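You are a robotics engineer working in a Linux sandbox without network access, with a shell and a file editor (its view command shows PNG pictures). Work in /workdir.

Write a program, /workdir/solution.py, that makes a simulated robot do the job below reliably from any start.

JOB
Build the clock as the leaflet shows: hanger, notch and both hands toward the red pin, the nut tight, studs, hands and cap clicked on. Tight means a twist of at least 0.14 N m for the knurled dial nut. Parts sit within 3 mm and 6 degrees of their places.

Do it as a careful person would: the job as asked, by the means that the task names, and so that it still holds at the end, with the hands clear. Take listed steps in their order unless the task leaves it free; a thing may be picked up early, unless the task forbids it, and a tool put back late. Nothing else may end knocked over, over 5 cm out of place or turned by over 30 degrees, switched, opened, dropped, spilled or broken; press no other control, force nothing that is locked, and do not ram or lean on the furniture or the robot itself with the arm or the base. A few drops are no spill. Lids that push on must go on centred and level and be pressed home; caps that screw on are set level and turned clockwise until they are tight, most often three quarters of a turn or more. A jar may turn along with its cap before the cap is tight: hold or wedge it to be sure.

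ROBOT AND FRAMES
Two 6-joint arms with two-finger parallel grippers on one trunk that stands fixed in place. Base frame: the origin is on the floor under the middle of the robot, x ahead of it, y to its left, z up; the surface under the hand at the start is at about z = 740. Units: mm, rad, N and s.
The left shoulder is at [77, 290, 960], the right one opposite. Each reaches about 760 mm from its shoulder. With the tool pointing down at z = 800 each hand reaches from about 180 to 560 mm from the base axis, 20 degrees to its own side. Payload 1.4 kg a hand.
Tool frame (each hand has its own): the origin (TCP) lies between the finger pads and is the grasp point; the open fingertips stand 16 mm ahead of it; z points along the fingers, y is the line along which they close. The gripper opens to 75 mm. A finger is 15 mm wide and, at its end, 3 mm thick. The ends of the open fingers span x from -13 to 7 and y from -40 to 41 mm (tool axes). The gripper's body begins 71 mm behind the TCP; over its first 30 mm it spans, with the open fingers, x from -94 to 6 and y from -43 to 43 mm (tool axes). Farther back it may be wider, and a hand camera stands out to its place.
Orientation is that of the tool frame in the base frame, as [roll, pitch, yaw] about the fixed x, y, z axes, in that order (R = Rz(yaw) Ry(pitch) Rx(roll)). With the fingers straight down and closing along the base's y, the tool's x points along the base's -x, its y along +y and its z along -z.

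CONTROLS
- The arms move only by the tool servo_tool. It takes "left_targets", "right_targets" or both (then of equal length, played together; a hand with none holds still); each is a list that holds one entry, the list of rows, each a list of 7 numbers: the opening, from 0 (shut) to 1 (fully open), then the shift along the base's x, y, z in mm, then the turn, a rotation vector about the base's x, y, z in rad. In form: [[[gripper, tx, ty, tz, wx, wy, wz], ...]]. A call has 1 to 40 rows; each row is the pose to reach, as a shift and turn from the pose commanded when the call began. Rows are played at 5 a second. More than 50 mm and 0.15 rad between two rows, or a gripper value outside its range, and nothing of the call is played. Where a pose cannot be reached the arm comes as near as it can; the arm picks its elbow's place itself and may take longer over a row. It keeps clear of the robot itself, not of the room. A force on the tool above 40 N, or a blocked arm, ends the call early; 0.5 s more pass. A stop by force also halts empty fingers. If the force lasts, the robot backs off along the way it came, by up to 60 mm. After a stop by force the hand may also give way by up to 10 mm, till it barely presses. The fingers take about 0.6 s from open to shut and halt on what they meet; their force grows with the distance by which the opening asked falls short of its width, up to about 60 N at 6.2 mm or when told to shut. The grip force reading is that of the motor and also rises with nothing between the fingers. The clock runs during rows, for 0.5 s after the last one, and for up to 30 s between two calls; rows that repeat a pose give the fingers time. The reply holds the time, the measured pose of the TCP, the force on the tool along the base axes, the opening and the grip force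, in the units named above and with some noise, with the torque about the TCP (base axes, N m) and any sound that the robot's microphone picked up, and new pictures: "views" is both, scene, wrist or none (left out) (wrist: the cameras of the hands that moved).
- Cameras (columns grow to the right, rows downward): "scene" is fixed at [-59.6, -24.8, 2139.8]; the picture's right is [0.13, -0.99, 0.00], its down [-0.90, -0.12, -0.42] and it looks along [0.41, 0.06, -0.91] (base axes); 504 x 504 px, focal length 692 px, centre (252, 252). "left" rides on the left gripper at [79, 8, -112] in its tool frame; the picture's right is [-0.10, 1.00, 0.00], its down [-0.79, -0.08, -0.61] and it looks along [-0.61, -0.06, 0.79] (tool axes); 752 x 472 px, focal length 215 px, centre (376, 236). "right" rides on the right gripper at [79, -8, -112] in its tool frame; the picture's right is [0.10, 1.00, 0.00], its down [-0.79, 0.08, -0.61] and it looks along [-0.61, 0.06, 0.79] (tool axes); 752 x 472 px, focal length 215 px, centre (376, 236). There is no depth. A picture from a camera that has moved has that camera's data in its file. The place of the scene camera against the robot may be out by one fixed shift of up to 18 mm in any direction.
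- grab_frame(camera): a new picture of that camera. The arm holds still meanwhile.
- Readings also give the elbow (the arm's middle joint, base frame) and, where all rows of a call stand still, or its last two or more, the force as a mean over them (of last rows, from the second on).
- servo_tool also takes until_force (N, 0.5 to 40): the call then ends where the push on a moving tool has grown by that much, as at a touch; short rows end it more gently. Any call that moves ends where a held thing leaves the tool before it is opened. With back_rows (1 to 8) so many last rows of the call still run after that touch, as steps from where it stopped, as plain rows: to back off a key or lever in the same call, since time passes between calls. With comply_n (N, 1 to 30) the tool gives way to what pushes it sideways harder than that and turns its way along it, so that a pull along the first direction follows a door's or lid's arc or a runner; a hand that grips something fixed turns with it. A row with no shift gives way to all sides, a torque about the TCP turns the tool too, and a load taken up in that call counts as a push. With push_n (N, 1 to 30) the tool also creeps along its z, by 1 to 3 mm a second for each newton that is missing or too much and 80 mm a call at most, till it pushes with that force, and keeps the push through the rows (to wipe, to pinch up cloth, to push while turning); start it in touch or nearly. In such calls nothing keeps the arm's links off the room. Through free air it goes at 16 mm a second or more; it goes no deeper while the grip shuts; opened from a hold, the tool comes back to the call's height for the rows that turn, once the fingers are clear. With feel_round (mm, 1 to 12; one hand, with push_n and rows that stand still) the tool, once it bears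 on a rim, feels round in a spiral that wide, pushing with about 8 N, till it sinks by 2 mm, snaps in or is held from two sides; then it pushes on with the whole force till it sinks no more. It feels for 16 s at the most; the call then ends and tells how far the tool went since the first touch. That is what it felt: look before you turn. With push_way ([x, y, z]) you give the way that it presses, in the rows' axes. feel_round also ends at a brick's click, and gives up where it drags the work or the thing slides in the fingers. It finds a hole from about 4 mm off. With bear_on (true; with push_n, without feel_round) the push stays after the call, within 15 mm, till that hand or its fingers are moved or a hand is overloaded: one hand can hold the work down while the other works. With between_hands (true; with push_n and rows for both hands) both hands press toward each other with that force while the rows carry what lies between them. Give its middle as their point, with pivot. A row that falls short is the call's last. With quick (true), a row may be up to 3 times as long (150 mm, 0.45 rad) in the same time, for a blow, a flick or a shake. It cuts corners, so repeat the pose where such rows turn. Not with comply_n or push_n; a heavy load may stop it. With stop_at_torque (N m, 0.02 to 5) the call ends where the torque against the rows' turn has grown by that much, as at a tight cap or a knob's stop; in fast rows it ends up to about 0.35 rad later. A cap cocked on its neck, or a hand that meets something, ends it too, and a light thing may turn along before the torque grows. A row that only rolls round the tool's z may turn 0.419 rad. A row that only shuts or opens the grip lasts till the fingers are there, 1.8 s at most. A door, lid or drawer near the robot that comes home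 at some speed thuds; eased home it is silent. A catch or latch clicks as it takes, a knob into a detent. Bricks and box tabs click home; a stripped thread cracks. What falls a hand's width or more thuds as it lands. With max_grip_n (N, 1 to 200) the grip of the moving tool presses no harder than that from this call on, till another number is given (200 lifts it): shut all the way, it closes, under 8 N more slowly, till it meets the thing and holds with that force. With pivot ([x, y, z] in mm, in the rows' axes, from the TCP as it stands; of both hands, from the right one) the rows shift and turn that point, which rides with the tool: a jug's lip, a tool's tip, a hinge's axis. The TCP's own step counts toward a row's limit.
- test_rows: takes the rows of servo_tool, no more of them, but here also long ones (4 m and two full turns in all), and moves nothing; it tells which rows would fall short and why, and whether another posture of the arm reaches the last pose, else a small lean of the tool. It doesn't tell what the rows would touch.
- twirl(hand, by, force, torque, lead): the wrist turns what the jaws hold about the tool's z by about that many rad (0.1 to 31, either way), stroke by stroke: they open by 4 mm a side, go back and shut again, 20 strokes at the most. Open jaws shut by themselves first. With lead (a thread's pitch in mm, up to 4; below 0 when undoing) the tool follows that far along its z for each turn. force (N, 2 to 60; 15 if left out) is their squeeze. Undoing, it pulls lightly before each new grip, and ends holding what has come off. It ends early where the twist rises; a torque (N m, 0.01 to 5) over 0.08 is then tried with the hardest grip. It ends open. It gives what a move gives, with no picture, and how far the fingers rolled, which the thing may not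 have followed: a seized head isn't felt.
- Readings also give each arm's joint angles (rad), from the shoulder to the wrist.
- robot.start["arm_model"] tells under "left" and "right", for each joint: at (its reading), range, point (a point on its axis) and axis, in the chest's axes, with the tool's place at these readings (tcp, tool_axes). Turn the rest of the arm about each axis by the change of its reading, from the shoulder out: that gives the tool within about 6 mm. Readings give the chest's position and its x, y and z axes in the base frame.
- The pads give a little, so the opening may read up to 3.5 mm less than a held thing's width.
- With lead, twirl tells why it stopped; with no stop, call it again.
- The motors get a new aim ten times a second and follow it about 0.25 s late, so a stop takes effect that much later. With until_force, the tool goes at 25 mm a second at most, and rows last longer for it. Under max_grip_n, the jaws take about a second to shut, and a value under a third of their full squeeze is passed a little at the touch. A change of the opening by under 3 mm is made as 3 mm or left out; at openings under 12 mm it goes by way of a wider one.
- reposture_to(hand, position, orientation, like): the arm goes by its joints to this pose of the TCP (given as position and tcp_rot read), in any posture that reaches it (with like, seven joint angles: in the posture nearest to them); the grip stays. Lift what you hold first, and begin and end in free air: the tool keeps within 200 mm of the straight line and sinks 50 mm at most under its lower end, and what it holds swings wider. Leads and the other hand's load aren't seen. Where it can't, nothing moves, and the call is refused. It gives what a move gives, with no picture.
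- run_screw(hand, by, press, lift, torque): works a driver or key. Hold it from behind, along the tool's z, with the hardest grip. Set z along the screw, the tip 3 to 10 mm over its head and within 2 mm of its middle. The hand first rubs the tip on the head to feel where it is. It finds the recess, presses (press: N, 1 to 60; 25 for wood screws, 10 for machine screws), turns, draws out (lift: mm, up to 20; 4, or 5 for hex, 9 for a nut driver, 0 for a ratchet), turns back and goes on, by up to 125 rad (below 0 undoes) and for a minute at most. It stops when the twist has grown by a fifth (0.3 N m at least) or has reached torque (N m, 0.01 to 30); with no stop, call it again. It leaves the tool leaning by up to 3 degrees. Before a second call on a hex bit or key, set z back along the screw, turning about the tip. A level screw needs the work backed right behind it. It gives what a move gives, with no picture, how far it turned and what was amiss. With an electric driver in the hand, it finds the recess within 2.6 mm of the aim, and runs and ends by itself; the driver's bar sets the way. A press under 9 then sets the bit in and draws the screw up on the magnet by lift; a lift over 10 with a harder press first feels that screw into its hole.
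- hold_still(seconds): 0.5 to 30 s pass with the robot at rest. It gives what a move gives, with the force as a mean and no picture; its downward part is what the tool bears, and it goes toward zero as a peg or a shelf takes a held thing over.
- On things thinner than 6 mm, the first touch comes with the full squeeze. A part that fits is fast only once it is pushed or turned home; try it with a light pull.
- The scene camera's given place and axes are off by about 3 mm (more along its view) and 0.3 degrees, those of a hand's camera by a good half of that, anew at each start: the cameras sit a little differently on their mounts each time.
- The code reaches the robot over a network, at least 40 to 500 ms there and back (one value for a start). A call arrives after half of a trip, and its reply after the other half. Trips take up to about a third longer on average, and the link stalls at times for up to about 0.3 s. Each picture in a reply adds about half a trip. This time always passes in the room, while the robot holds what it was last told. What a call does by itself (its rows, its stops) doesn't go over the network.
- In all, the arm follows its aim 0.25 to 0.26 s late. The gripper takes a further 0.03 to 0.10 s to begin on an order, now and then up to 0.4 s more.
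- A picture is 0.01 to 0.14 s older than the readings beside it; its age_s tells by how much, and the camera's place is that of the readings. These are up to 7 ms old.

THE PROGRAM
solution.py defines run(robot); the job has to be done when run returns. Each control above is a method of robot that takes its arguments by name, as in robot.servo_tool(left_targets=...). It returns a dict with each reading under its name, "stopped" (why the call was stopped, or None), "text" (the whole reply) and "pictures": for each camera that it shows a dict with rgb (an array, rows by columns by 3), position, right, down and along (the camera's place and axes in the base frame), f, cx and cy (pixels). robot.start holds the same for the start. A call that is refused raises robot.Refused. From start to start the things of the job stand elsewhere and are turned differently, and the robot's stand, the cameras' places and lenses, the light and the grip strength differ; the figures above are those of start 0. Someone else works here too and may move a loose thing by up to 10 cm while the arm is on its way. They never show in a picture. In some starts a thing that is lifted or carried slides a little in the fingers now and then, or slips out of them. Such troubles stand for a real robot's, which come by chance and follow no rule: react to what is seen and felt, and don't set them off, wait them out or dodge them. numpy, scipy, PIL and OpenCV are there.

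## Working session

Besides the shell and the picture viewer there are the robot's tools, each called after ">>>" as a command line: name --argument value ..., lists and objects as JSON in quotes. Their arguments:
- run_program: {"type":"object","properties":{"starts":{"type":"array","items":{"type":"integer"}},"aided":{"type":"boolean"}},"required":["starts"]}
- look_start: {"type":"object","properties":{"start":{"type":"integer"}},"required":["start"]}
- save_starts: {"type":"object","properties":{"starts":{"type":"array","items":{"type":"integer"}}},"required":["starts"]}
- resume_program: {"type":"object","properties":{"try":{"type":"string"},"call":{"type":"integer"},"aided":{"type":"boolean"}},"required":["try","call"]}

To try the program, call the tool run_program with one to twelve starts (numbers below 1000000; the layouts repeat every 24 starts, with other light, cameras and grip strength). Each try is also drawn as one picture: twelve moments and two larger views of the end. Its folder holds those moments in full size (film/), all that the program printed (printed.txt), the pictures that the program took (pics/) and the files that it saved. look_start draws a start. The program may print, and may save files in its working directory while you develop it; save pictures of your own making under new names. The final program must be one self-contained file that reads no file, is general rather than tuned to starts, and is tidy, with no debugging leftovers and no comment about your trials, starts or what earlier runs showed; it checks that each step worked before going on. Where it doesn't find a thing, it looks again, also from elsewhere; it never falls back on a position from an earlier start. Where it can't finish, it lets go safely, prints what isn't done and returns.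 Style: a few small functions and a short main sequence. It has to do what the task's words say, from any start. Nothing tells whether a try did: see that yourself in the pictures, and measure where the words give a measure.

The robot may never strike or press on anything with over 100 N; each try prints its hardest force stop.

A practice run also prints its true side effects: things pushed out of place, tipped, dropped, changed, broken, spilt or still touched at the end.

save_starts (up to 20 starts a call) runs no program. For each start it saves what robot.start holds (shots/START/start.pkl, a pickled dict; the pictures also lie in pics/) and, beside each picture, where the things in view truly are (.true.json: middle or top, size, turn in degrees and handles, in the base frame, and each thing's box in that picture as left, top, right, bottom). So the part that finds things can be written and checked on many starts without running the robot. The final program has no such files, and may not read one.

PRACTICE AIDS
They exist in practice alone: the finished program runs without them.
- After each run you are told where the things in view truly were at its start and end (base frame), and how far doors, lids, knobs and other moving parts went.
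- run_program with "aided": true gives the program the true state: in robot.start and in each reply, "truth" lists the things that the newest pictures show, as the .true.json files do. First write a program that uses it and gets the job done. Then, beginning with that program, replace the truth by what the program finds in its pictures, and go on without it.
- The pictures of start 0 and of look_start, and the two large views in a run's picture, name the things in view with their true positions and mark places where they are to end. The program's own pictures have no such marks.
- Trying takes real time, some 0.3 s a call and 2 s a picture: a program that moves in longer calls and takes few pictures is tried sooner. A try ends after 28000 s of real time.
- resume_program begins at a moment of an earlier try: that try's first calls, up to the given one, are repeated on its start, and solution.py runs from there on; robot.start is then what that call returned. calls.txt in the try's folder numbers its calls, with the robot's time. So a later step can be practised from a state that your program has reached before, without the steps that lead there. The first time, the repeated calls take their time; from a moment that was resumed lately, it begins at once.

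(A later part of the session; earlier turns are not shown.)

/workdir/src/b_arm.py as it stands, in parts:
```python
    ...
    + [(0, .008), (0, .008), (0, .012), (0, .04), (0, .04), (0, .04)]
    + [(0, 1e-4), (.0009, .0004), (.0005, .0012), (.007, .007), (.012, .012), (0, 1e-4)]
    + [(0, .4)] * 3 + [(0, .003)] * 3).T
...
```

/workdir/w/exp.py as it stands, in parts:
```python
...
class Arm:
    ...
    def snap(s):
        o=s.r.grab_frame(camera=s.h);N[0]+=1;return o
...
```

```bash
cd /workdir; cat src/e_survey.py; cat solution.py; cat w/base.py; cat w/v8.py
```

```text
# ------------------------------------------------------- finding and calibrating

FLAT = (6, 6, 0, 0, 0, .15)             # freedom of a thing that stands on something known
ANY_WAY = (6, 6, 3, .15, .15, .15)
MARK_HEIGHTS = {"grey": (749.5, .5), "brass": (744, 2), "red": (741.5, .3)}


def calibrate_mount(arm, views):
    """Finds the camera's true place on the hand from the fingertips in its pictures."""
    shifts = []
    for view in views:
        tips = Thing("fingertips", view.tool, fingers(view.gap, FINGER[:3]))
        if fit(tips, [view], (3, 3, 3, 0, 0, 0), (8, 5, 3, 2)) > .45:
            shifts.append(place(inv(view.tool) @ tips.pose))
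    if shifts:
        arm.mount = frame(-np.median(shifts, 0)) @ arm.mount


def marks(view):
    """The small coloured patches that stand alone on the table: (colour, pixel)."""
    for colour in MARK_HEIGHTS:
        _, owner, boxes, _ = cv2.connectedComponentsWithStats(np.uint8(view.labels & LABEL[colour] > 0))
        for k, (x, y, width, height, area) in enumerate(boxes):
            if 20 < area < 1500 and min(x, y) > 5 and x + width < owner.shape[1] - 5:
                window = np.s_[y - 5:y + height + 5, x - 5:x + width + 5]
                rim = (cv2.dilate(np.uint8(owner[window] == k), np.ones((11, 11)))
                       > cv2.dilate(np.uint8(owner[window] == k), np.ones((7, 7))))
                if np.mean(view.labels[window][rim] & LABEL["table"] > 0) > .8:
                    yield colour, np.array([x + (width - 1) / 2, y + (height - 1) / 2])


def calibrate_roughly(arms, views):
    """Matches the marks among the views, ever more closely, and calibrates the arms on them."""
    seen = [(view, *mark) for view in views for mark in marks(view)]
    for radius in (70, 35, 18, 10, 10):
        spots = [view.cast(pixel[None], MARK_HEIGHTS[colour][0])[0] for view, colour, pixel in seen]
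        near = [k for k, spot in enumerate(spots) if on_bench(spot) and seen[k][0].worth(spot)]
        apart = (pdist([spots[k] + 1e3 * LABEL[seen[k][1]] * Z for k in near])
                 + 1e3 * (pdist([[views.index(seen[k][0])] for k in near]) == 0))
        groups = fcluster(linkage(apart, "average"), radius, "distance")
        sightings, freedom = [], {}
        for group in np.flatnonzero(np.bincount(groups) > 2):
            members = np.array(near)[groups == group]
            mark = Thing("mark", frame(np.median([spots[k] for k in members], 0)))
            freedom[mark] = (50, 50, MARK_HEIGHTS[seen[members[0]][1]][1], 0, 0, 0)
            sightings += [(seen[k][0], mark, np.zeros((2, 3)), np.eye(2), [seen[k][2]] * 2)
                          for k in members]
        adjust(sightings, freedom, radius / 12, arms)
        for view in views:
            view.aim_camera()


def calibrate_finely(arms, views, things):
    for reach in (4, 3, 2):
        freedom = {thing: FLAT if thing.name != "stud" or lean_of(thing.pose) < 1 else ANY_WAY
                   for thing in things}
        adjust(edge_sightings(views, things, reach), freedom, reach / 2, arms)
        for view in views:
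            view.aim_camera()


def top_view(views, height, *colours):
    """How well the views show each cell of the map at a height, and how much in each colour."""
    points = np.dstack([CELLS, np.full(MAP_SIZE, height)])
    votes = np.zeros((1 + len(colours),) + MAP_SIZE, np.float32)
    for view in views:
        labels = sample(view.labels, view.project(points), UNSEEN)
        votes += view.worth(points) * [labels != UNSEEN, *(labels & LABEL[c] > 0 for c in colours)]
    return votes


def footprint(things, margin):
    mask = np.zeros(MAP_SIZE, np.uint8)
    for thing in things:
        for _, corners in thing.pieces:
            cells = (carry(thing.pose, corners)[:, 1::-1] - MAP_LOW[::-1]) / CELL
            cv2.fillConvexPoly(mask, cells[hull_of(cells)].round().astype(np.int32), 1)
    size = 2 * round(margin / CELL) + 1
    return cv2.dilate(mask, cv2.getStructuringElement(cv2.MORPH_ELLIPSE, (size, size))) > 0


def fixtures(views, jig, dial):
    """Maps of the wooden rack and rail, and of the leaflet."""
    seen, table, wood, teal = top_view(views, TABLE + 2, "table", "wood", "teal")
    covered = (table <= .25 * seen) & ~footprint([jig, dial], 12)
    leaflet = covered & (CELLS[..., 0] > jig.corners()[:, 0].max()) & (teal <= .5 * seen)
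    leaflet = cv2.morphologyEx(np.uint8(leaflet), cv2.MORPH_OPEN, np.ones((9, 31)))
    leaflet = np.maximum.accumulate(cv2.dilate(leaflet, np.ones((7, 7)))) > 0
    return covered & (wood > .4 * seen), leaflet


def likely_spots(thing, views, taken, rest):
    """Where the colour of a thing's main piece shows most, other than on cells that are taken."""
    colour, corners = thing.pieces[0]
    height = rest + (corners[:, 2].max() if thing.name in ("jig", "dial") else corners[:, 2].mean())
    seen, table, own = top_view(views, height, "table", colour)
    share = own / (own + table + .2 * seen + .1) * on_bench(CELLS) * ~taken
    size = np.ptp(corners[:, 1]) / CELL
    share = cv2.GaussianBlur(share.astype(np.float32), (0, 0), size / 4)
    peaks = np.argwhere((share > .15) & (share == cv2.dilate(share, np.ones((7, 7)))))
    peaks = peaks[np.argsort(-share[tuple(peaks.T)])][:8 if size < 20 else 3]
    return [(*(CELLS[tuple(peak)] - corners[:, :2].mean(0)), rest) for peak in peaks]


def stances(thing):
    """The ways in which a thing may rest, as groups of poses about the origin."""
    turns = about(Z, np.arange(0, 360, 6))
    if thing.name in ("movement", "dial", "hour hand", "minute hand"):
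        return [turns]
    if thing.name == "jig":
        return [about(Z, np.arange(-30, 31, 3))]
    if thing.name != "stud":
        return [np.eye(4)[None]]
    leans = [about(Y, lean) @ frame((0, 0, -9)) for lean in (0, 180, 90, 50)]
    upright, flipped, lying, leaning = (raised(p, -thing.corners(p)[:, 2].min()) for p in leans)
    return [upright[None], raised(upright, 9)[None], flipped[None],
            turns[::3] @ lying, turns[::3] @ leaning]


def agreement(thing, views, poses):
    """How much of a thing would show its own colours in each of these poses."""
    score = 0
    for colour, corners in thing.pieces:
        if colour:
            inner = carry(poses, corners.mean(0) + .75 * (corners - corners.mean(0)))
            score = score + sum(
                (sample(view.labels, view.project(inner)) & LABEL[colour] > 0).mean(-1) for view in views)
    return score


def best_views(views, spot, count):
    """The views that show a spot best."""
    def merit(view):
        return view.worth(spot) * (sample(view.labels, view.project(spot[None]), UNSEEN) != UNSEEN)[0]
    return [view for view in sorted(views, key=merit)[-count:] if merit(view)]


def locate(thing, views, spot, groups, spread):
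    """Tries a thing near a spot in each group of stances; gives the best match and its pose."""
    views, results = best_views(views, np.add(spot, thing.pieces[0][1].mean(0)), 6), [(0, None)]
    shifts = frame(spot + box(*[np.linspace(-spread, spread, 5)] * 2, (0,)))
    for group in groups if views else ():
        poses = (shifts[:, None] @ group).reshape(-1, 4, 4)
        trial = Thing(thing.name, poses[np.argmax(agreement(thing, views, poses))])
        match = fit(trial, views, FLAT, (7, 4, 3, 2) if spread > 4 else (4, 3, 2))
        results.append((match - .04 * (len(results) > 1), trial.pose))
    return max(results, key=lambda result: result[0])


def find(thing, views, taken, rest=TABLE):
    """Looks for a thing all over the views; tells whether it was found."""
    size = np.ptp(thing.pieces[0][1][:, 1])
    results = [locate(thing, views, spot, stances(thing), max(3, size / 14))
               for spot in likely_spots(thing, views, taken, rest)]
    print("   ", thing.name, [(round(float(m), 2), *place(p).round().astype(int).tolist(), round(lean_of(p))) for m, p in results if m > .25])
    match, pose = max(results + [(0, None)], key=lambda result: result[0])
    thing.pose = pose if match > .35 else None
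    return match > .35
import pickle,time
for f in('a_geometry','b_arm'):exec(open(f'/workdir/src/{f}.py').read())
S=[(45,330,960,0,5,0),(30,450,920,-10,20,30),(20,320,940,-25,30,-10),(0,485,900,15,13,-15),(-5,540,890,-10,42,50),(-10,400,875,50,30,-5),(-10,300,875,0,-12,-50),(-20,460,965,0,22,10),(-30,455,880,75,5,15),(-35,520,875,-70,30,15),(-38,520,875,0,18,-15),(-45,400,875,25,40,-45),(-55,340,890,15,0,55),(-58,440,960,-15,15,0)]
def poses(a,S):
    S=np.array(S,float);az,r,z,hd,tl,ro=S.T;s=a.side
    sp=np.c_[60+r*np.cos(np.radians(az)),s*(300+r*np.sin(np.radians(az))),z]
    return frame(sp)@attitude(s*(az+hd),tl,s*ro)
def run(robot):
    t=time.time();A=[Arm(robot,h) for h in('left','right')];L=[];T={}
    for a in A:a.regain_aim()
    for a in A:print(a.go(*poses(a,[(50,300,970,0,0,0)]),step=40))
    for a in A:
        for i,P in enumerate(poses(a,S)):
            a.gap=30 if i in(2,6,12) else 75
            ok=a.go(P,step=40)
            if not ok:print(a.name,i,a.reply['text'].split('\n')[0:3],[l for l in a.reply['text'].split('\n') if 'reach' in l]);a.regain_aim()
            o=robot.grab_frame(camera=a.name);p=dict(o['pictures'][a.name]);p['rgb']=cv2.imencode('.png',p['rgb'])[1]
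            L.append(dict(h=a.name,q=a.q,slack=a.slack,aim=a.aim,op=a.opening,pic=p,truth=o.get('truth'),reply={k:v for k,v in o.items() if k not in('pictures','truth')}))
        a.go(*poses(a,[(50,300,970,0,0,0)]),step=40)
    st=dict(robot.start);st['pictures']={k:{**v,'rgb':None} for k,v in st['pictures'].items()}
    pickle.dump((st,L),open('survey.pkl','wb'));print('real',time.time()-t)
import os;os.environ['OPENBLAS_NUM_THREADS']='1';os.environ['OMP_NUM_THREADS']='1'
import sys,pickle,json,glob,time
for f in sorted(glob.glob('/workdir/src/*.py')):exec(compile(open(f).read(),f,'exec'))
np.set_printoptions(precision=2,suppress=True,linewidth=200)
SURVEYS={int(p.split('start')[1].split('/')[0]):p for p in sorted(glob.glob('/workdir/runs/04[23]_*/survey.pkl'))}
def raw(s):
    st,L=pickle.load(open(SURVEYS[s],'rb'))
    for l in L:l['rgb']=cv2.imdecode(l['pic']['rgb'],1)
    T={(t['name'],tuple(t['centre'])):t for o in [st]+L for t in o['truth']}
    return st,L,list(T.values())
def load(s):
    st,L,T=raw(s)
    class Rb:start=st
    A={h:Arm(Rb,h) for h in('left','right')};W=[]
    for h,a in A.items():
        View(a,{**st['pictures'][h],'rgb':cv2.imread(SURVEYS[s].replace('survey.pkl',f'pics/000_{h}.png'))[...,::-1].copy()})
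    for l in L:
        a=A[l['h']];a.q,a.slack,a.opening=l['q'],l['slack'],l['op'];W.append(View(a,{**l['pic'],'rgb':l['rgb']}))
    return list(A.values()),W,T
PAL=np.full((1024,3),(90,60,90),'u1')
for k_,c_ in dict(table=(60,140,60),teal=(0,160,200),wood=(160,110,60),grey=(170,170,170),white=(255,255,255),black=(0,0,0),brass=(220,200,0),orange=(255,120,0),red=(255,0,0)).items():PAL[np.arange(1024)&LABEL[k_]>0]=c_
PAL[LABEL['grey']|LABEL['black']]=70;PAL[1]=(200,0,200)
def draw(v,things,box_=None,sc=3,lab=False,reach=2):
    im=PAL[v.labels] if lab else v.rgb
    x0,y0,x1,y1=box_ or (0,0,752,472);im=cv2.copyMakeBorder(im,200,200,200,200,0)[y0+200:y1+200,x0+200:x1+200]
    im=cv2.resize(im,None,fx=sc,fy=sc,interpolation=cv2.INTER_NEAREST if lab else cv2.INTER_CUBIC)
    P=lambda p:tuple((((p-(x0,y0)+.5)*sc-.5)*8).clip(-1e5,1e5).astype(int).tolist())
    for t in things:
        for _,c in t.pieces:
            px=v.project(carry(t.pose,c));cv2.polylines(im,[np.array([P(p) for p in px[hull_of(px)]])],True,(255,0,255),1,cv2.LINE_AA,3)
        if reach:
          for p in edges(v,t,reach)[2]:
            if not np.isnan(p[0]):cv2.circle(im,P(p),12,(255,255,0),-1,cv2.LINE_AA,3)
    return im
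def sheet(ims,cols,name='w/a.png'):
    h=max(i.shape[0] for i in ims);w=max(i.shape[1] for i in ims);M=np.zeros((h*-(-len(ims)//cols),w*cols,3),'u1')
    for k,i in enumerate(ims):M[k//cols*h:,k%cols*w:][:i.shape[0],:i.shape[1]]=i
    cv2.imwrite('/workdir/'+name,M[...,::-1])
def crop(v,t,n=160,**k):
    p=v.project(t.corners());c=(p.min(0)+p.max(0))/2;r=int(min(np.ptp(p,axis=0).max()/2+6,150));c=np.clip(c,(0,0),(751,471)).astype(int)
    return draw(v,[t],(c[0]-r,c[1]-r,c[0]+r,c[1]+r),n/2/r,**k)
def rough(s):
    A,W,T=load(s)
    for a in A:calibrate_mount(a,[v for v in W if v.arm is a])
    for v in W:v.blank_gripper()
    calibrate_roughly(A,W);return A,W,T
def calibrated(s):
    A,W,T=load(s);C,TH,G=pickle.load(open(f'/workdir/w/cal_{s}.pkl','rb'))
    for a,c in zip(A,C):a.mount,a.errors=c
    for v in W:v.blank_gripper()
    return A,W,T,[Thing(n,p) for n,p in TH if p is not None],G
exec(open('/workdir/w/base.py').read())
NAMES=['jig','dial','movement','minute hand','hour hand','rubber washer','nut','brass washer','cap']+['stud']*4
def truepose(t):
    n=t['name'];P=frame([*t['centre'][:2],t['foot_top_z'][0]])@about(Z,t['yaw']+90)
    return P@frame((-11 if 'move' in n else -19.5 if 'hour h' in n else -32.5 if 'minute' in n else 0,0,0))
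def report(things,T):
    R=[]
    for t in things:
        c=[truepose(u) for u in T if t.name in u['name'].replace('minute','minute' if 'minute' in t.name else '').replace('dial nut','nut')]
        if t.pose is None:print('MISSING',t.name);continue
        if not c:J=t;continue
        P=min(c,key=lambda P:norm(place(P)-place(t.pose)));R.append((t,P))
    p=np.array([place(P) for t,P in R]);d=np.array([place(t.pose@frame((0,0,7*(t.name=='stud'))))-place(P) for t,P in R])[:,:2];good=norm(d-np.median(d,0),axis=1)<7
    M=np.zeros((len(p),2,3));M[:,0,0]=M[:,1,1]=1;M[:,0,2]=-p[:,1];M[:,1,2]=p[:,0]-500
    g=np.linalg.lstsq(M[good].reshape(-1,3),d[good].ravel(),rcond=None)[0];r=d-M@g;G=frame((500+g[0],g[1],0))@about(Z,np.degrees(g[2]))@frame((-500,0,0))
    print(' rms %.2f'%r[good].std(),'; '.join(f"{t.name[:4]} {e[0]:.1f} {e[1]:.1f}"+(f" y{wrapped(yaw_of(inv(G)@t.pose)-yaw_of(P)):.1f}" if t.name[:3] in'dia mov min hou' else '')+(f" l{lean_of(t.pose):.0f} z{t.pose[2,3]:.0f}" if t.name=='stud' and (lean_of(t.pose)>1 or t.pose[2,3]>741) else '') for (t,P),e in zip(R,r)))
    print('  jig',place(inv(G)@things[0].pose)-place([P for t,P in R if t.name=='dial'][0]),yaw_of(inv(G)@things[0].pose).round(2))
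    return G
if __name__=='__main__':
  for s in map(int,sys.argv[1:]) if sys.argv[1:] else SURVEYS:
    A,W,T=load(s);t0=time.time();print('==',s)
    for a in A:calibrate_mount(a,[v for v in W if v.arm is a])
    for v in W:v.blank_gripper()
    t1=time.time();calibrate_roughly(A,W);t2=time.time();things=[Thing(n) for n in NAMES]
    for rnd in(0,1):
      fx=np.zeros(MAP_SIZE,bool);things=[Thing(n) for n in NAMES]
      if not rnd:import builtins;print=lambda *a,**k:None
      else:print=builtins.print
      for t in things:
        find(t,W,fx|footprint([u for u in things if u.pose is not None and u.name!='dial' and not(t.name=='stud' and u.name=='nut')],0),792 if t.name=='dial' else TABLE)
        if t.name=='dial':wood,fx=fixtures(W,*things[:2])
      t3=time.time();F=[t for t in things if t.pose is not None];calibrate_finely(A,W,F);t4=time.time()
    G=report(things,T);print('  times',np.diff([t0,t1,t2,t3,t4]),'prior',[(((a.errors-USUAL)/SPREAD)**2).sum().round() for a in A])
    pickle.dump(([(a.mount,a.errors) for a in A],[(t.name,t.pose) for t in things],G),open(f'/workdir/w/cal_{s}.pkl','wb'))
```

```bash
cd /workdir; wc w/exp.py; cat w/exp.py | head -150; cat w/t7.py; cat w/lay.py; cat w/v12.py
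```

```text
 135  389 7161 w/exp.py
import sys,os,pickle
sys.path.insert(0,'/workdir/w')
from kin import *
from cal1 import grav,MOUNT
np.set_printoptions(precision=1,suppress=True,linewidth=200)
D=pickle.load(open('/workdir/w/D0.pkl','rb'))
def rv(w): return Rot.from_rotvec(w).as_matrix()
BAND=np.array([3,7,5,4,3,3])*1e-3
K=np.array([80,80,80,10,10,10.])
N=[0];S={}
class Arm:
    def __init__(s,robot,h):
        s.r=robot;s.h=h;s.d=D[h];s.b=np.array([60,300. if h=='left' else -300.,960]);s.B=rv([*s.d['baser'],0])
        s.read(robot.start);s.cp,s.cR=s.rp,s.rR;s.g=s.op/75
    def read(s,o):
        h=s.h;s.o=o;s.rp=np.array(o[h+'_position']);s.rR=rpy(o[h+'_tcp_rot']);s.q=ik(h,s.rp,s.rR)[0];s.p,s.R=s.true(s.q);s.op=o[h+'_opening']
        s.F=np.array(o.get(h+'_mean force',o[h+'_force']));s.T=np.array(o[h+'_torque'])
    def true(s,q):
        d=s.d;p,R=fk(s.h,q+d['off']+d['g']*grav(s.h,q));return s.B@(p-s.b)+s.b+d['base'],s.B@R
    def solve(s,p,R):
        d=s.d;q,m=ik(s.h,s.B.T@(p-s.b-d['base'])+s.b,s.B.T@R)
        q=q-d['off']-d['g']*grav(s.h,q-d['off'])
        assert m>1 and abs(q[3])<1.53 and abs(q[4])<1.53 and abs(q[5])<2.05,(p,q,m)
        return q
    def play(s,Q,g=None,**k):
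        if g is not None:s.g=g/75
        for i in range(0,len(Q),40):
            P=[fk(s.h,q) for q in Q[i:i+40]]
            rows=[[s.g,*(a-s.cp),*Rot.from_matrix(b@s.cR.T).as_rotvec()] for a,b in P]
            o=s.r.servo_tool(**{s.h+'_targets':[rows]},**k);N[0]+=1
            s.cp,s.cR=P[-1];s.read(o)
            extra=[l for l in o['text'].split('\n') if l.split(':')[0] not in o and not l.startswith('stops so')]
            open('text.txt','a').write(f'--- {N[0]} {s.h} cmd {s.cp}\n'+o['text']+'\n')
            if extra:print('   >>',extra)
            assert 'out of reach' not in o['text'],o['text']
            if 'commanded pose is now' in o['text']:s.cp,s.cR=s.rp,s.rR;break
        return o
    @property
    def qc(s): return ik(s.h,s.cp,s.cR)[0]
    def go(s,p,R,g=None,step=25,hold=2,comp=True,**k):
        p=np.array(p,float);q=s.solve(p,R)
        if comp:q=q+BAND*np.clip((q-s.q)/.004,-1,1)
        p1,R1=fk(s.h,q);d=p1-s.cp;w=Rot.from_matrix(R1@s.cR.T).as_rotvec()
        n=int(max(1,np.ceil(np.linalg.norm(d)/step),np.ceil(np.linalg.norm(w)/.1)))
        q0=s.qc
        if np.linalg.norm(w)>.3:n=int(n*1.3);Q=[q0+(q-q0)*i/n for i in range(1,n+1)]
        else:Q=[ik(s.h,s.cp+d*i/n,rv(w*i/n)@s.cR)[0] for i in range(1,n+1)]
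        return s.play(Q+[q]*hold,g,**k)
    def fine(s,p,R,tol=.5,ztol=2,n=8,**k):
        s.go(p,R,**k)
        for i in range(n):
            e=s.p-p
            assert np.linalg.norm(e)<12,e
            if np.hypot(*e[:2])<tol and abs(e[2])<ztol:break
            dq=s.solve(np.array(p,float),R)-s.q
            if abs(e[2])<ztol:
                J=s.jac()[:2][:,[3,4]]
                dq=np.zeros(6);dq[[3,4]]=np.linalg.solve(J,-e[:2])
            mv=abs(dq)>.001
            qc=np.where(mv,s.q+dq+BAND*np.sign(dq),s.qc)
            qc=np.where(mv&((qc-s.qc)*np.sign(dq)<.001),s.qc+.001*np.sign(dq),qc)
            s.play([qc]*2)
        print('fine',i,s.p-p)
    def jac(s):
        p,R,J=chain(s.h,s.q);return np.array([np.r_[np.cross(a,p-o),a] for o,a,_ in J]).T
    def push(s,F,hold=2,q=None,**k):
        q=s.q if q is None else q
        qc=q+s.jac()[:3].T@np.array(F)/1000/K
        q0=s.qc;n=int(np.ceil(np.linalg.norm(fk(s.h,qc)[0]-s.cp)/5))+1
        return s.play([q0+(qc-q0)*i/n for i in range(1,n+1)]+[qc]*hold,**k)
    def grip(s,g,**k):
        o=s.play([s.qc]*6,g,**k);print('grip',s.op,o[s.h+'_finger_force']);return o
    def cam(s):
        d=s.d;mp=np.array(MOUNT[s.h][0]);mR=Rot.from_rotvec(MOUNT[s.h][1],degrees=True).as_matrix()
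        return s.R@mR@rv(d['mr']),s.p+s.R@(mp+d['mp'])
    def resync(s,h=0):
        p=s.rp+h*Z;o=s.r.reposture_to(hand=s.h,position=list(p),orientation=list(Rot.from_matrix(s.rR).as_euler('xyz')));N[0]+=1;s.cp,s.cR=p,s.rR;s.read(o)
    def snap(s):
        o=s.r.grab_frame(camera=s.h);N[0]+=1;return o
    def camto(s,c,yaw,tilt,roll=0,**k):
        R=orient(yaw,tilt,roll);p=np.array(c)-R@[79,8 if s.h=='left' else -8,-112];return s.go(p,R,**k)
    def lookat(s,t,az,el,dist,**k):
        # camera at azimuth az (heading), elevation el, target on optical axis - 25deg
        c=np.array(t)-dist*np.array([np.cos(np.radians(el))*np.cos(np.radians(az)),np.cos(np.radians(el))*np.sin(np.radians(az)),-np.sin(np.radians(el))])
        return s.camto(c,az,90-el-38+20,**k)
def truth(o,*names):
    for t in o.get('truth',[]):
        if any(n in t['name'] for n in names):print('   truth',t['name'],t['centre'],t['yaw'],t['tilt'],{k:v for k,v in t.items() if k not in('name','centre','yaw','tilt','size','box','foot_top_z')})
def store(name,*arms):
    pickle.dump([(a.cp,a.cR,a.g) for a in arms]+[N[0],dict(S)],open(f'/workdir/w/st_{name}.pkl','wb'));print('== stored',name,'at call',N[0])
def restore(name,*arms):
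    V=pickle.load(open(f'/workdir/w/st_{name}.pkl','rb'))
    for a,v in zip(arms,V):a.cp,a.cR,a.g=v
    N[0]=V[2] if len(V)>2 else 47
    if len(V)>3:S.update(V[3])
Z=np.array([0,0,1.])
def tcp(pt,R,g=(0,0,10)): return np.array(pt,float)-R@g

def where(o,name,near=None):
    T=[t for t in o['truth'] if name in t['name']]
    if near is not None:T.sort(key=lambda t:np.linalg.norm(np.array(t['centre'][:2])-near[:2]))
    t=T[0];c=np.array(t['centre'],float)
    if 'move' in name:a=np.radians(t['yaw']+90);c[:2]-=11*np.array([np.cos(a),np.sin(a)])
    if 'hand' in name:a=np.radians(t['yaw']+90);c[:2]-=(19.5 if 'hour' in name else 32.5)*np.array([np.cos(a),np.sin(a)])
    return c,t['yaw']
def pick(A,name,near,z,yaw,tilt,op,g=(0,0,10),force=200,touch=False,off=(0,0,0),shut=0):
    R=orient(yaw,tilt);S=np.array([*near[:2],z],float)
    A.go(tcp(S+100*Z,R,g),R,g=op)
    for i in range(4):
        A.go(tcp(S+45*Z,R,g),R);c,a=where(A.snap(),name,S);c[2]=z
        if np.linalg.norm(c-S)<3:
            S=c+off;A.fine(tcp(S+(3 if touch else 0)*Z,R,g),R,step=8,n=4,tol=.8,ztol=1.2)
            c,a=where(A.snap(),name,S);c[2]=z
            if np.linalg.norm(c-S)<4:break
            A.go(tcp(S+60*Z,R,g),R)
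        S=c
    if touch:
        A.go(tcp(S-3*Z,R,g),R,step=3,hold=3);print('touch',A.p+A.R@g-S,A.F)
    A.grip(shut,**({'max_grip_n':force} if force else {}));g=A.R.T@(S-A.p);print('g',g);A.snap()
    A.go(tcp(S+60*Z,R,g),R,step=15);truth(A.snap(),name);print('opening',A.op)
    return g,a
def up(A,h=60): A.go(A.p+h*Z,A.R,step=15)
def peck(A,pt,R,g,top,low,step=2.5,**k):
    """lift to top, go over pt, descend to low"""
    cur=A.p+A.R@g
    zs=[(cur[:2],top),(pt,top),(pt,top)]+[(pt,z) for z in np.linspace(top,low,int(np.ceil((top-low)/step))+1)[1:]]+[(pt,low)]*2
    Q=[A.solve(tcp([*xy,z],R,g),R) for xy,z in zs]
    if cur[2]<top-8:Q=[A.solve(tcp([*cur[:2],(top+cur[2])/2],R,g),R)]+Q
    A.play(Q,**k);return A.p+A.R@g
def pecks(A,J,R,g,top,low,n,rad,seed=0):
    rng=np.random.default_rng(seed);out=[]
    for i in range(n):
        d=rng.uniform(-rad,rad,2);e=peck(A,J[:2]+d,R,g,J[2]+top,J[2]+low)-J
        print('peck',d,'->',e,'F',A.F,'rot',np.degrees(Rot.from_matrix(A.R@R.T).as_rotvec()));out.append(np.r_[d,e])
    return np.array(out)
import sys;sys.path.insert(0,'w')
from kin import *
def u(a): return np.array([np.cos(np.radians(a)),np.sin(np.radians(a)),0])
def need(h,C,psi,roll,m4=.13):
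    for pitch in range(0,50):
        R=orient(psi,90-pitch,roll);q,m=ik(h,np.array(C)-84*u(psi),R)
        if m>4 and q[3]>-1.536+m4 and abs(q[4])<1.46 and abs(q[5])<1.98 and q[1]<2.0:return pitch
    return 99
P=range(-20,50,5)
print('place heading',list(P))
for x,y in [(575,85),(575,185),(575,235),(575,285),(575,335),(575,385),(625,235),(625,335),(625,385)]:
    for roll in(90,-90):
        print((x,y),'%3d'%roll,' '.join('%2d/%-2d'%(need('left',[x,y,795],p-35,roll),need('left',[x-55,y-235,800],p,roll)) for p in P))
import pickle, numpy as np, json,sys
np.set_printoptions(precision=1,suppress=True,linewidth=200)
for i in map(int,sys.argv[1:]):
    s=pickle.load(open(f'shots/{i}/start.pkl','rb'))
    T={}
    for c in ['scene','left','right']:
        for t in json.load(open(f'shots/{i}/pics/000_{c}.true.json'))['things']:
            T[(t['name'],tuple(t['centre']))]=t
    print(i,i%24,'L',s['left_position'],'R',s['right_position'],'cam',s['pictures']['scene']['position'],s['pictures']['scene']['f'])
    print('    ', ' '.join('%s(%d,%d,%d|%d%s)'%(''.join(w[:3] for w in k[0].split()[-2:]),*k[1],t['yaw'],'' if not t['tilt'] else ' TILT%d'%t['tilt']) for k,t in sorted(T.items())))
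__name__='x';exec(open('/workdir/w/v8.py').read())
for s in map(int,sys.argv[2:]):
    A,W,T,F,G=calibrated(s);F[0].pose=F[0].pose@frame((-.7,0,0));F=[t for t in F if lean_of(t.pose)<1]
    for reach in(3,2,2):
        adjust(edge_sightings(W,F,reach),{t:(6,6,float(sys.argv[1])*(t.name in('dial',)),0,0,.15) for t in F},reach/2,A)
        for v in W:v.aim_camera()
    P=[];Q=[]
    for t in F[1:]:
        c=[place(truepose(u)) for u in T if t.name in u['name'].replace('minute','minute' if 'minute' in t.name else '')];P.append(place(t.pose));Q.append(min(c,key=lambda c:norm(c-P[-1])))
    P=np.array(P)[:,:2];Q=np.array(Q)[:,:2];M=np.c_[Q-Q.mean(0),np.ones(len(Q))];a=np.linalg.lstsq(M,P,rcond=None)[0]
    print(s,'scale%',(np.diag(a)-1)*100,'shear%',((a[0,1]+a[1,0])*100).round(2),'rms',(M@a-P).std().round(2),'dial z',F[1].pose[2,3].round(2),(np.array([x.errors for x in A])-USUAL)[:,SAG].ravel()/np.tile(SPREAD[SAG],2))
```

View /workdir/start0/pics/000_scene.png

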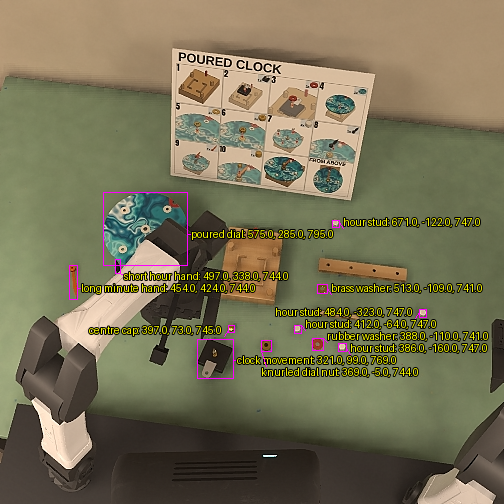

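```bash
cd /workdir; python w/lay.py $(seq 0 23) | grep -v '^[0-9]* [0-9]* L' | cat -n | sed 's/cencap/cap/;s/clomov/mov/;s/dianut/nut/;s/houhan/hour/;s/houstu/S/g;s/minhan/min/;s/poudia/dial/;s/rubwas/rub/;s/brawas/bra/' | sed -E 's/(S|cap|nut|rub|bra)\(([0-9]+),(-?[0-9]+),([0-9]+)\|-?[0-9]+/\1(\2,\3,\4/g' ; cat runs/023*/solution.py 2>/dev/null | head -60; ls runs/023*
```

```text
     1	     bra(513,-109,741) cap(397,73,745) mov(321,99,769|75) S(386,-160,747) S(412,-64,747) S(484,-323,747) S(671,-122,747) nut(369,-5,744) min(454,424,744|110) dial(575,285,795|-125) rub(388,-110,741) hour(497,338,744|-66)
     2	     bra(417,-90,741) cap(397,-214,745) mov(448,269,769|-179) S(396,-280,747) S(415,165,747) S(477,-3,747) S(536,-261,747) nut(607,-251,744) min(681,236,744|-49) dial(625,335,795|-125) rub(405,-10,741) hour(454,391,744|-115)
     3	     bra(354,-180,741) cap(537,-195,745) mov(382,207,769|-147) S(392,-348,747) S(492,-200,747) S(687,-255,747) S(739,-244,747) nut(743,-293,744) min(645,122,744|137) dial(575,235,795|-125) rub(405,-72,741) hour(494,274,744|88)
     4	     bra(418,-109,741) cap(370,-135,745) mov(405,124,769|-108) S(399,-54,747) S(478,8,747) S(631,-250,747 TILT92) S(643,-111,747) nut(382,57,744) min(465,330,744|-59) dial(625,335,795|-125) rub(518,-27,741) hour(415,502,744|-2)
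     5	     bra(322,-77,741) cap(626,-52,745) mov(382,310,769|104) S(372,174,747) S(403,59,747) S(595,-126,747) S(656,144,747) nut(272,-45,744) min(382,562,744|-18) dial(575,335,795|-125) rub(502,-37,741) hour(395,209,744|81)
     6	     bra(431,50,741) cap(494,-6,745) mov(322,118,769|-63) S(459,-198,747) S(543,-36,747) S(544,18,747) S(672,169,747) nut(553,-227,744) min(467,442,744|-132) dial(575,385,795|-125) rub(375,17,741) hour(431,227,744|173)
     7	     bra(418,-158,741) cap(578,-30,745) mov(643,-6,769|-177) S(370,-154,747) S(412,-58,747) S(466,-173,747) S(706,150,747) nut(522,-35,744) min(500,428,744|-103) dial(575,335,795|-125) rub(502,-119,741) hour(348,133,744|-134)
     8	     bra(435,33,741) cap(720,158,745) mov(406,136,769|-59) S(531,54,747) S(535,329,747) S(599,-244,747) S(638,-205,747) nut(457,-185,744) min(385,319,744|-170) dial(625,385,795|-125) rub(485,44,741) hour(444,472,744|148)
     9	     bra(358,-102,741) cap(358,131,745) mov(307,294,769|119) S(428,-254,747) S(581,-10,747 TILT180) S(606,230,747) S(690,143,747) nut(720,-173,744) min(376,522,744|-29) dial(575,335,795|-125) rub(478,-13,741) hour(446,272,744|169)
    10	     bra(403,-139,741) cap(594,-138,745) mov(332,143,769|178) S(350,-98,747) S(417,-23,747) S(541,-318,747) S(558,-406,747) nut(432,-229,744) min(498,210,744|98) dial(625,235,795|-125) rub(542,-152,741) hour(519,421,744|110)
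    11	     bra(470,-145,741) cap(376,12,745) mov(352,184,769|108) S(367,74,747) S(533,-246,747) S(538,-78,747) nut(611,-115,744) min(585,465,744|-71) dial(575,335,795|-125) rub(320,51,741) hour(357,471,744|-87)
    12	     bra(410,-115,741) cap(444,-218,745) mov(409,219,769|177) S(402,-60,747) S(450,-113,747) S(679,-231,747) S(767,-245,747) nut(392,-218,744) min(350,28,744|147) dial(625,235,795|-125) rub(522,-140,741) hour(445,122,744|94)
    13	     bra(450,-209,741) cap(551,-51,745) mov(249,102,769|-137) S(362,-230,747) S(431,-38,747) S(535,-59,746 TILT48) S(611,-173,747) nut(521,-116,744) min(492,181,744|-61) dial(575,285,795|-125) rub(484,-56,741) hour(364,-35,744|-52)
    14	     bra(401,-68,741) cap(516,-95,745) mov(265,294,769|178) S(397,-116,747) S(435,52,747) S(509,226,747) S(597,-189,747) nut(327,-77,744) min(317,407,744|2) dial(575,385,795|-125) rub(337,58,741) hour(349,252,744|151)
    15	     bra(358,-59,741) cap(526,-100,745) mov(338,260,769|-107) S(341,-113,747) S(405,-68,747) S(631,-278,747) nut(638,-219,744) min(315,335,744|68) dial(575,285,795|-125) rub(404,-25,741) hour(474,511,744|151)
    16	     bra(378,-166,741) cap(397,-270,745) mov(313,246,769|69) S(242,-227,747) S(437,70,747) S(533,-55,747) nut(470,-239,744) min(382,4,744|107) dial(575,285,795|-125) rub(474,-78,741) hour(537,185,744|-63)
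    17	     bra(424,-52,741) cap(351,-191,745) mov(369,248,769|149) S(400,-168,747) S(482,-345,747) S(604,-321,747) S(667,-101,747) nut(355,-86,744) min(466,465,744|-6) dial(575,285,795|-125) rub(422,-108,741) hour(438,170,744|-6)
    18	     bra(412,-97,741) cap(668,118,745) mov(361,345,769|90) S(390,35,747) S(533,-74,747) S(611,-84,747) S(642,-117,747) nut(341,-50,744) min(228,320,744|151) dial(575,335,795|-125) rub(336,36,741) hour(462,328,744|93)
    19	     bra(508,44,741) cap(435,126,745) mov(346,300,769|-166) S(378,-89,747) S(408,220,747) S(572,-245,747) S(590,10,747) nut(364,-187,744) min(502,495,744|62) dial(575,385,795|-125) rub(384,28,741) hour(628,307,744|61)
    20	     bra(411,-37,741) cap(739,-190,745) mov(362,230,769|-40) S(396,-202,747) S(482,-152,747) S(581,16,747) S(632,269,747) nut(447,103,744) min(468,247,744|99) dial(625,385,795|-125) rub(404,82,741) hour(499,446,744|-71)
    21	     bra(563,-4,741) cap(732,56,745) mov(396,105,769|92) S(426,-118,756) S(456,-35,747) S(540,-174,747) S(636,242,747) nut(419,-113,744) min(388,196,744|-106) dial(625,335,795|-125) rub(493,16,741) hour(509,242,744|-84)
    22	     bra(398,-190,741) mov(379,105,769|4) S(339,-247,747) S(520,-163,747) S(558,-183,747 TILT92) S(682,-386,747) nut(456,-379,744) min(481,100,744|-103) dial(575,185,795|-125) rub(513,-240,741) hour(539,305,744|-97)
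    23	     bra(471,-363,741) cap(344,-545,745) mov(303,119,769|70) S(283,-362,747) S(438,-36,747) S(643,-248,747) S(649,-286,747) nut(389,-119,744) min(424,65,744|-68) dial(575,85,795|-125) rub(455,-250,741) hour(567,170,744|-94)
    24	     bra(373,58,741) cap(390,3,745) mov(418,145,769|-5) S(531,-36,747) S(569,38,747) S(575,77,747) S(680,125,747) nut(319,206,744) min(501,286,744|-165) dial(575,385,795|-125) rub(468,44,741) hour(279,472,744|-16)
import sys
sys.path.insert(0,'/workdir/w')
from exp import *
def u(a): return np.array([np.cos(np.radians(a)),np.sin(np.radians(a)),0])
def run(robot):
    L=Arm(robot,'left');Rr=Arm(robot,'right');restore('e',L,Rr)
    Rr.go([480,-100,900],orient(55,5),g=0,views='wrist')
    g=np.array([0,0,85.]);R=orient(17,89,90);J=np.array([520,49.5,792.]);off=np.zeros(3)
    for z in (50,46,42,38,33,28,23,18,13,8,5):
        L.go(tcp(J+z*Z+off,R,g),R,step=3,comp=False);o=Rr.snap();c,a=where(o,'poured');print(z,off,c-J,L.p+L.R@g-J,L.F,np.degrees(Rot.from_matrix(L.R@R.T).as_rotvec()));truth(o,'poured')
        if z>40:off+=(J+z*Z-c)*[.8,.8,.8]
    L.grip(14);truth(Rr.snap(),'poured')
    L.go(L.p-40*u(17)+8*Z,orient(17,84,90),step=5);truth(Rr.snap(),'poured','rubber','move')
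    L.go(L.p+120*Z,orient(17,70,90));L.go([380,300,920],orient(0,20))
    Rr.go([350,-350,920],orient(0,20))
    store('f',L,Rr)
    g,a=pick(L,'brass',[513,-109],740.8,-42,30,38,g=(4.5,0,16),touch=True,force=15)
    R=orient(-30,30);J=np.array([520,49.5,796])
    L.go(tcp(L.p*[1,1,0]+870*Z,R,g),R);L.go(tcp(J+60*Z,R,g),R);L.go(tcp(J+40*Z,R,g),R);o=L.snap();truth(o,'brass');c,a=where(o,'brass');g=L.R.T@(c-L.p);print(g)
    for z in (36,32,28,24,20,16,12,8,4):
        L.go(tcp(J+z*Z,R,g),R,step=2,hold=2,comp=False);e=L.p+L.R@g-J;print(z,e,L.F)
        if e[2]-z>6:break
    truth(L.snap(),'brass')
    L.go(L.p,L.R);L.grip(35);truth(L.snap(),'brass');up(L,70);truth(L.snap(),'brass');store('g',L,Rr)
calls.txt
film
film.png
pics
printed.txt
solution.py
text.txt
```

```bash
cd /workdir; sed -i 's/(0, 1e-4), (.0009, .0004), (.0005, .0012), (.007, .007), (.012, .012), (0, 1e-4)/(0, 1e-4), (.0005, .0005), (.003, .0015), (.009, .007), (.028, .014), (0, 1e-4)/' src/b_arm.py; grep -n "(.0005, .0005)" src/b_arm.py; python w/v12.py 1 2 3 7 8 11 12 18 20 21 22 23
```

```text
12:    + [(0, 1e-4), (.0005, .0005), (.003, .0015), (.009, .007), (.028, .014), (0, 1e-4)]
2 scale% [0.29 0.15] shear% -0.0 rms 0.27 dial z 792.33 [ 0.   -0.2   0.32 -0.32 -0.05  0.    0.   -0.09 -0.21 -0.28 -0.32  0.  ]
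3 scale% [0.05 0.19] shear% -0.19 rms 0.22 dial z 792.43 [ 0.   -0.33  0.87 -0.28 -0.42  0.    0.   -0.23  1.69 -0.55  0.49  0.  ]
7 scale% [0.39 0.37] shear% 0.17 rms 0.24 dial z 792.26 [ 0.   -0.25 -0.09 -0.04 -0.58  0.    0.   -0.11  0.03 -0.15  0.57  0.  ]
8 scale% [0.46 0.38] shear% -0.05 rms 0.38 dial z 792.24 [ 0.   -0.18 -0.25 -0.13 -0.89  0.    0.    0.1  -0.34  0.13  0.4   0.  ]
11 scale% [0.22 0.16] shear% -0.02 rms 0.24 dial z 792.41 [ 0.    0.01  0.13 -0.2  -0.36  0.    0.    0.15  2.26 -0.86 -0.64  0.  ]
12 scale% [0.15 0.21] shear% 0.02 rms 0.38 dial z 792.18 [ 0.   -0.34 -0.25 -0.05  0.19  0.    0.   -0.05  0.81 -0.07  0.28  0.  ]
18 scale% [0.49 0.22] shear% 0.03 rms 0.29 dial z 792.71 [ 0.    0.21  0.07 -0.29 -0.17  0.    0.    0.24 -0.1   0.1   0.55  0.  ]
20 scale% [0.25 0.14] shear% 0.19 rms 0.31 dial z 792.59 [ 0.   -0.72  0.94 -0.51 -0.96  0.    0.    0.12  0.75 -0.52  0.19  0.  ]
21 scale% [0.2  0.38] shear% 0.07 rms 0.28 dial z 791.85 [ 0.   -0.23  0.77 -0.23  0.04  0.    0.   -0.26 -1.01  0.29 -0.55  0.  ]
22 scale% [-0.04  0.24] shear% -0.1 rms 0.31 dial z 792.0 [ 0.    1.06  0.58 -0.07  0.45  0.    0.   -0.24 -1.59  0.52  0.49  0.  ]
23 scale% [0.47 0.25] shear% -0.03 rms 0.29 dial z 792.52 [ 0.   -0.5  -0.11 -0.12 -0.51  0.    0.    0.81  0.08 -0.57  1.47  0.  ]
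```

```bash
cd /workdir
cat runs/022*/solution.py; tail -30 runs/022*/printed.txt; tail -42 runs/023*/printed.txt | cut -c1-170 | grep -v truth | head -24; cat runs/038*/solution.py
```

```text
import sys
sys.path.insert(0,'/workdir/w')
from exp import *
def u(a): return np.array([np.cos(np.radians(a)),np.sin(np.radians(a)),0])
def run(robot):
    L=Arm(robot,'left');Rr=Arm(robot,'right');restore('d',L,Rr)
    C=np.array([575,285,795.]);R=orient(-20,90-27,90);tip=np.array([0,0,16.]);P=C-69*u(-20)-4.5*Z
    L.go([450,300,900],orient(-20,45,30),g=33)
    Rr.go([500,-110,900],orient(50,22),views='wrist')
    L.go(tcp(P-40*R[:,2]+60*Z,R,tip),R);L.go(tcp(P-40*R[:,2],R,tip),R,step=10);truth(L.snap(),'poured')
    L.go(tcp(P,R,tip),R,step=6);print(L.p+L.R@tip-P);L.snap();L.grip(0,max_grip_n=15);print(L.p+L.R@tip-P);truth(L.snap(),'poured')
    for z,pt in((15,26),(40,23),(70,21),(120,18)):
        R=orient(-20,90-pt,90)
        L.go(tcp(P+z*Z,R,tip),R,step=5);print(z,L.p+L.R@tip-P,np.degrees(Rot.from_matrix(L.R@R.T).as_rotvec()),L.F,L.T.tolist(),L.op);truth(L.snap(),'poured')
    L.grip(0,max_grip_n=200);truth(L.snap(),'poured')
    g=np.array([0,0,85.])
    R=orient(15,87,90);J=np.array([520,49.5,792.])
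    L.go(tcp(J+100*Z,R,g),R,step=12);truth(Rr.snap(),'poured')
    L.go(tcp(J+55*Z,R,g),R,step=12);print(L.p+L.R@g-J,np.degrees(Rot.from_matrix(L.R@R.T).as_rotvec()));truth(Rr.snap(),'poured');L.snap()
    store('e',L,Rr)
   truth poured dial [575.0, 285.0, 795.0] -125.0 0 {}
[ 0.3 -0.6 -1. ]
grip 12.4 14.5
[ 6.6 -0.2  8.6]
   truth poured dial [579.0, 284.0, 797.0] -126.0 3 {}
15 [12.  -0.2 39.4] [ 0.5 -5.5 -0.8] [ 1.2 -0.7  0.7] [-0.13, -0.24, 0.02] 5.8
   truth poured dial [581.0, 283.0, 805.0] -126.0 20 {}
40 [ 2.3 -0.2 46.4] [ 0.1 -1.6 -0.6] [ 1.3 -0.5  0.3] [0.0, -0.07, 0.01] 5.8
   truth poured dial [570.0, 282.0, 810.0] -126.0 21 {}
70 [-6.1 -1.3 57.5] [-0.2  2.9 -0. ] [ 0.6 -0.1 -4.1] [0.07, 0.05, -0.03] 5.8
   truth poured dial [560.0, 283.0, 817.0] -125.0 24 {}
120 [ -5.9   1.1 105.2] [-0.6  2.7  0.1] [ 0.6 -0.8 -3.8] [0.09, 0.06, 0.01] 5.8
   truth poured dial [563.0, 284.0, 869.0] -126.0 21 {}
grip 5.4 60.2
   truth poured dial [563.0, 286.0, 870.0] -125.0 21 {}
   truth poured dial [523.0, 47.0, 882.0] -92.0 4 {}
[-1.8  0.  48. ] [ 0.7  0.8 -0.4]
   truth poured dial [521.0, 48.0, 838.0] -92.0 4 {}
== stored e at call 112
33 [-2.4  2.   8. ] [ 0.   1.5 36. ] [-2.9  2.9 38.3] [-1.1  2.2  1. ] [ 0.6  0.4 -0.4]
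28 [-2.4  2.   8. ] [ 0.   0.5 30. ] [-2.9  3.  32.5] [-1.2  2.   1.6] [ 0.6  0.5 -0.3]
23 [-2.4  2.   8. ] [ 0.   0.5 26. ] [-2.6  3.  27.9] [-1.1  1.2  1.4] [ 0.7  0.4 -0.3]
18 [-2.4  2.   8. ] [-1.   1.5 21. ] [-3.4  3.9 23.3] [-1.1  1.3  0.7] [ 0.6  0.5 -0.3]
13 [-2.4  2.   8. ] [-1.   1.5 16. ] [-3.3  3.7 17.6] [-1.1  2.1  2.2] [ 0.6  0.5 -0.3]
8 [-2.4  2.   8. ] [-1.   1.5 12. ] [-3.2  3.2 13.9] [-0.8  1.2  1.1] [ 0.6  0.4 -0.4]
5 [-2.4  2.   8. ] [0.  0.5 9. ] [-3.   3.  10.9] [-1.1  1.1  1.4] [ 0.7  0.4 -0.3]
grip 14.5 0.2
== stored f at call 142
fine 3 [ 0.2 -2.1  0.2]
touch [ 1.  -0.8  0. ] [ 1.4 -1.3  1.5]
grip 19.6 12.2
g [ 5.9 -0.4 15.2]
opening 19.6
Traceback (most recent call last):
  File "solution.py", line 19, in run
  File "/workdir/w/exp.py", line 41, in go
    p=np.array(p,float);q=s.solve(p,R)
                          ~~~~~~~^^^^^
import sys
sys.path.insert(0,'/workdir/w')
from exp import *
def run(robot):
    L=Arm(robot,'left');Rr=Arm(robot,'right');restore('n3',L,Rr)
    g=np.array([4,2,15]);R=orient(-30,25);J=np.array([453,52,801.])
    g2=(6.5,0,16.5);R2=orient(70,42);H=np.array([545,0,795.])
    Rr.go(tcp(H+[-20,-60,70],R2,g2),R2);Rr.go(tcp(H+15*Z,R2,g2),R2);Rr.go(tcp(H-4*Z,R2,g2),R2,step=4,hold=3);print(Rr.p+Rr.R@g2-H,Rr.F)
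    Rr.push([0,0,-10]);print(Rr.p+Rr.R@g2-H,Rr.F)
    store('n4',L,Rr)
    L.go(tcp(J-3*Z,R,g),R,step=2,hold=3);print(L.p+L.R@g-J,L.F)
    q=L.q
    for f in (6,9,12,15,18,21,24,27,30):
        o=L.push([0,0,-f],q=q);print(f,L.p+L.R@g-J,L.F,np.degrees(Rot.from_matrix(L.R@R.T).as_rotvec()),o.get('heard'),where(L.snap(),'stud',J))
        if 'heard' in o:break
    truth(L.snap(),'dial','move')
    L.push([0,0,0],q=q);L.grip(26);up(L);Rr.push([0,0,0]);up(Rr);store('n5',L,Rr)
```

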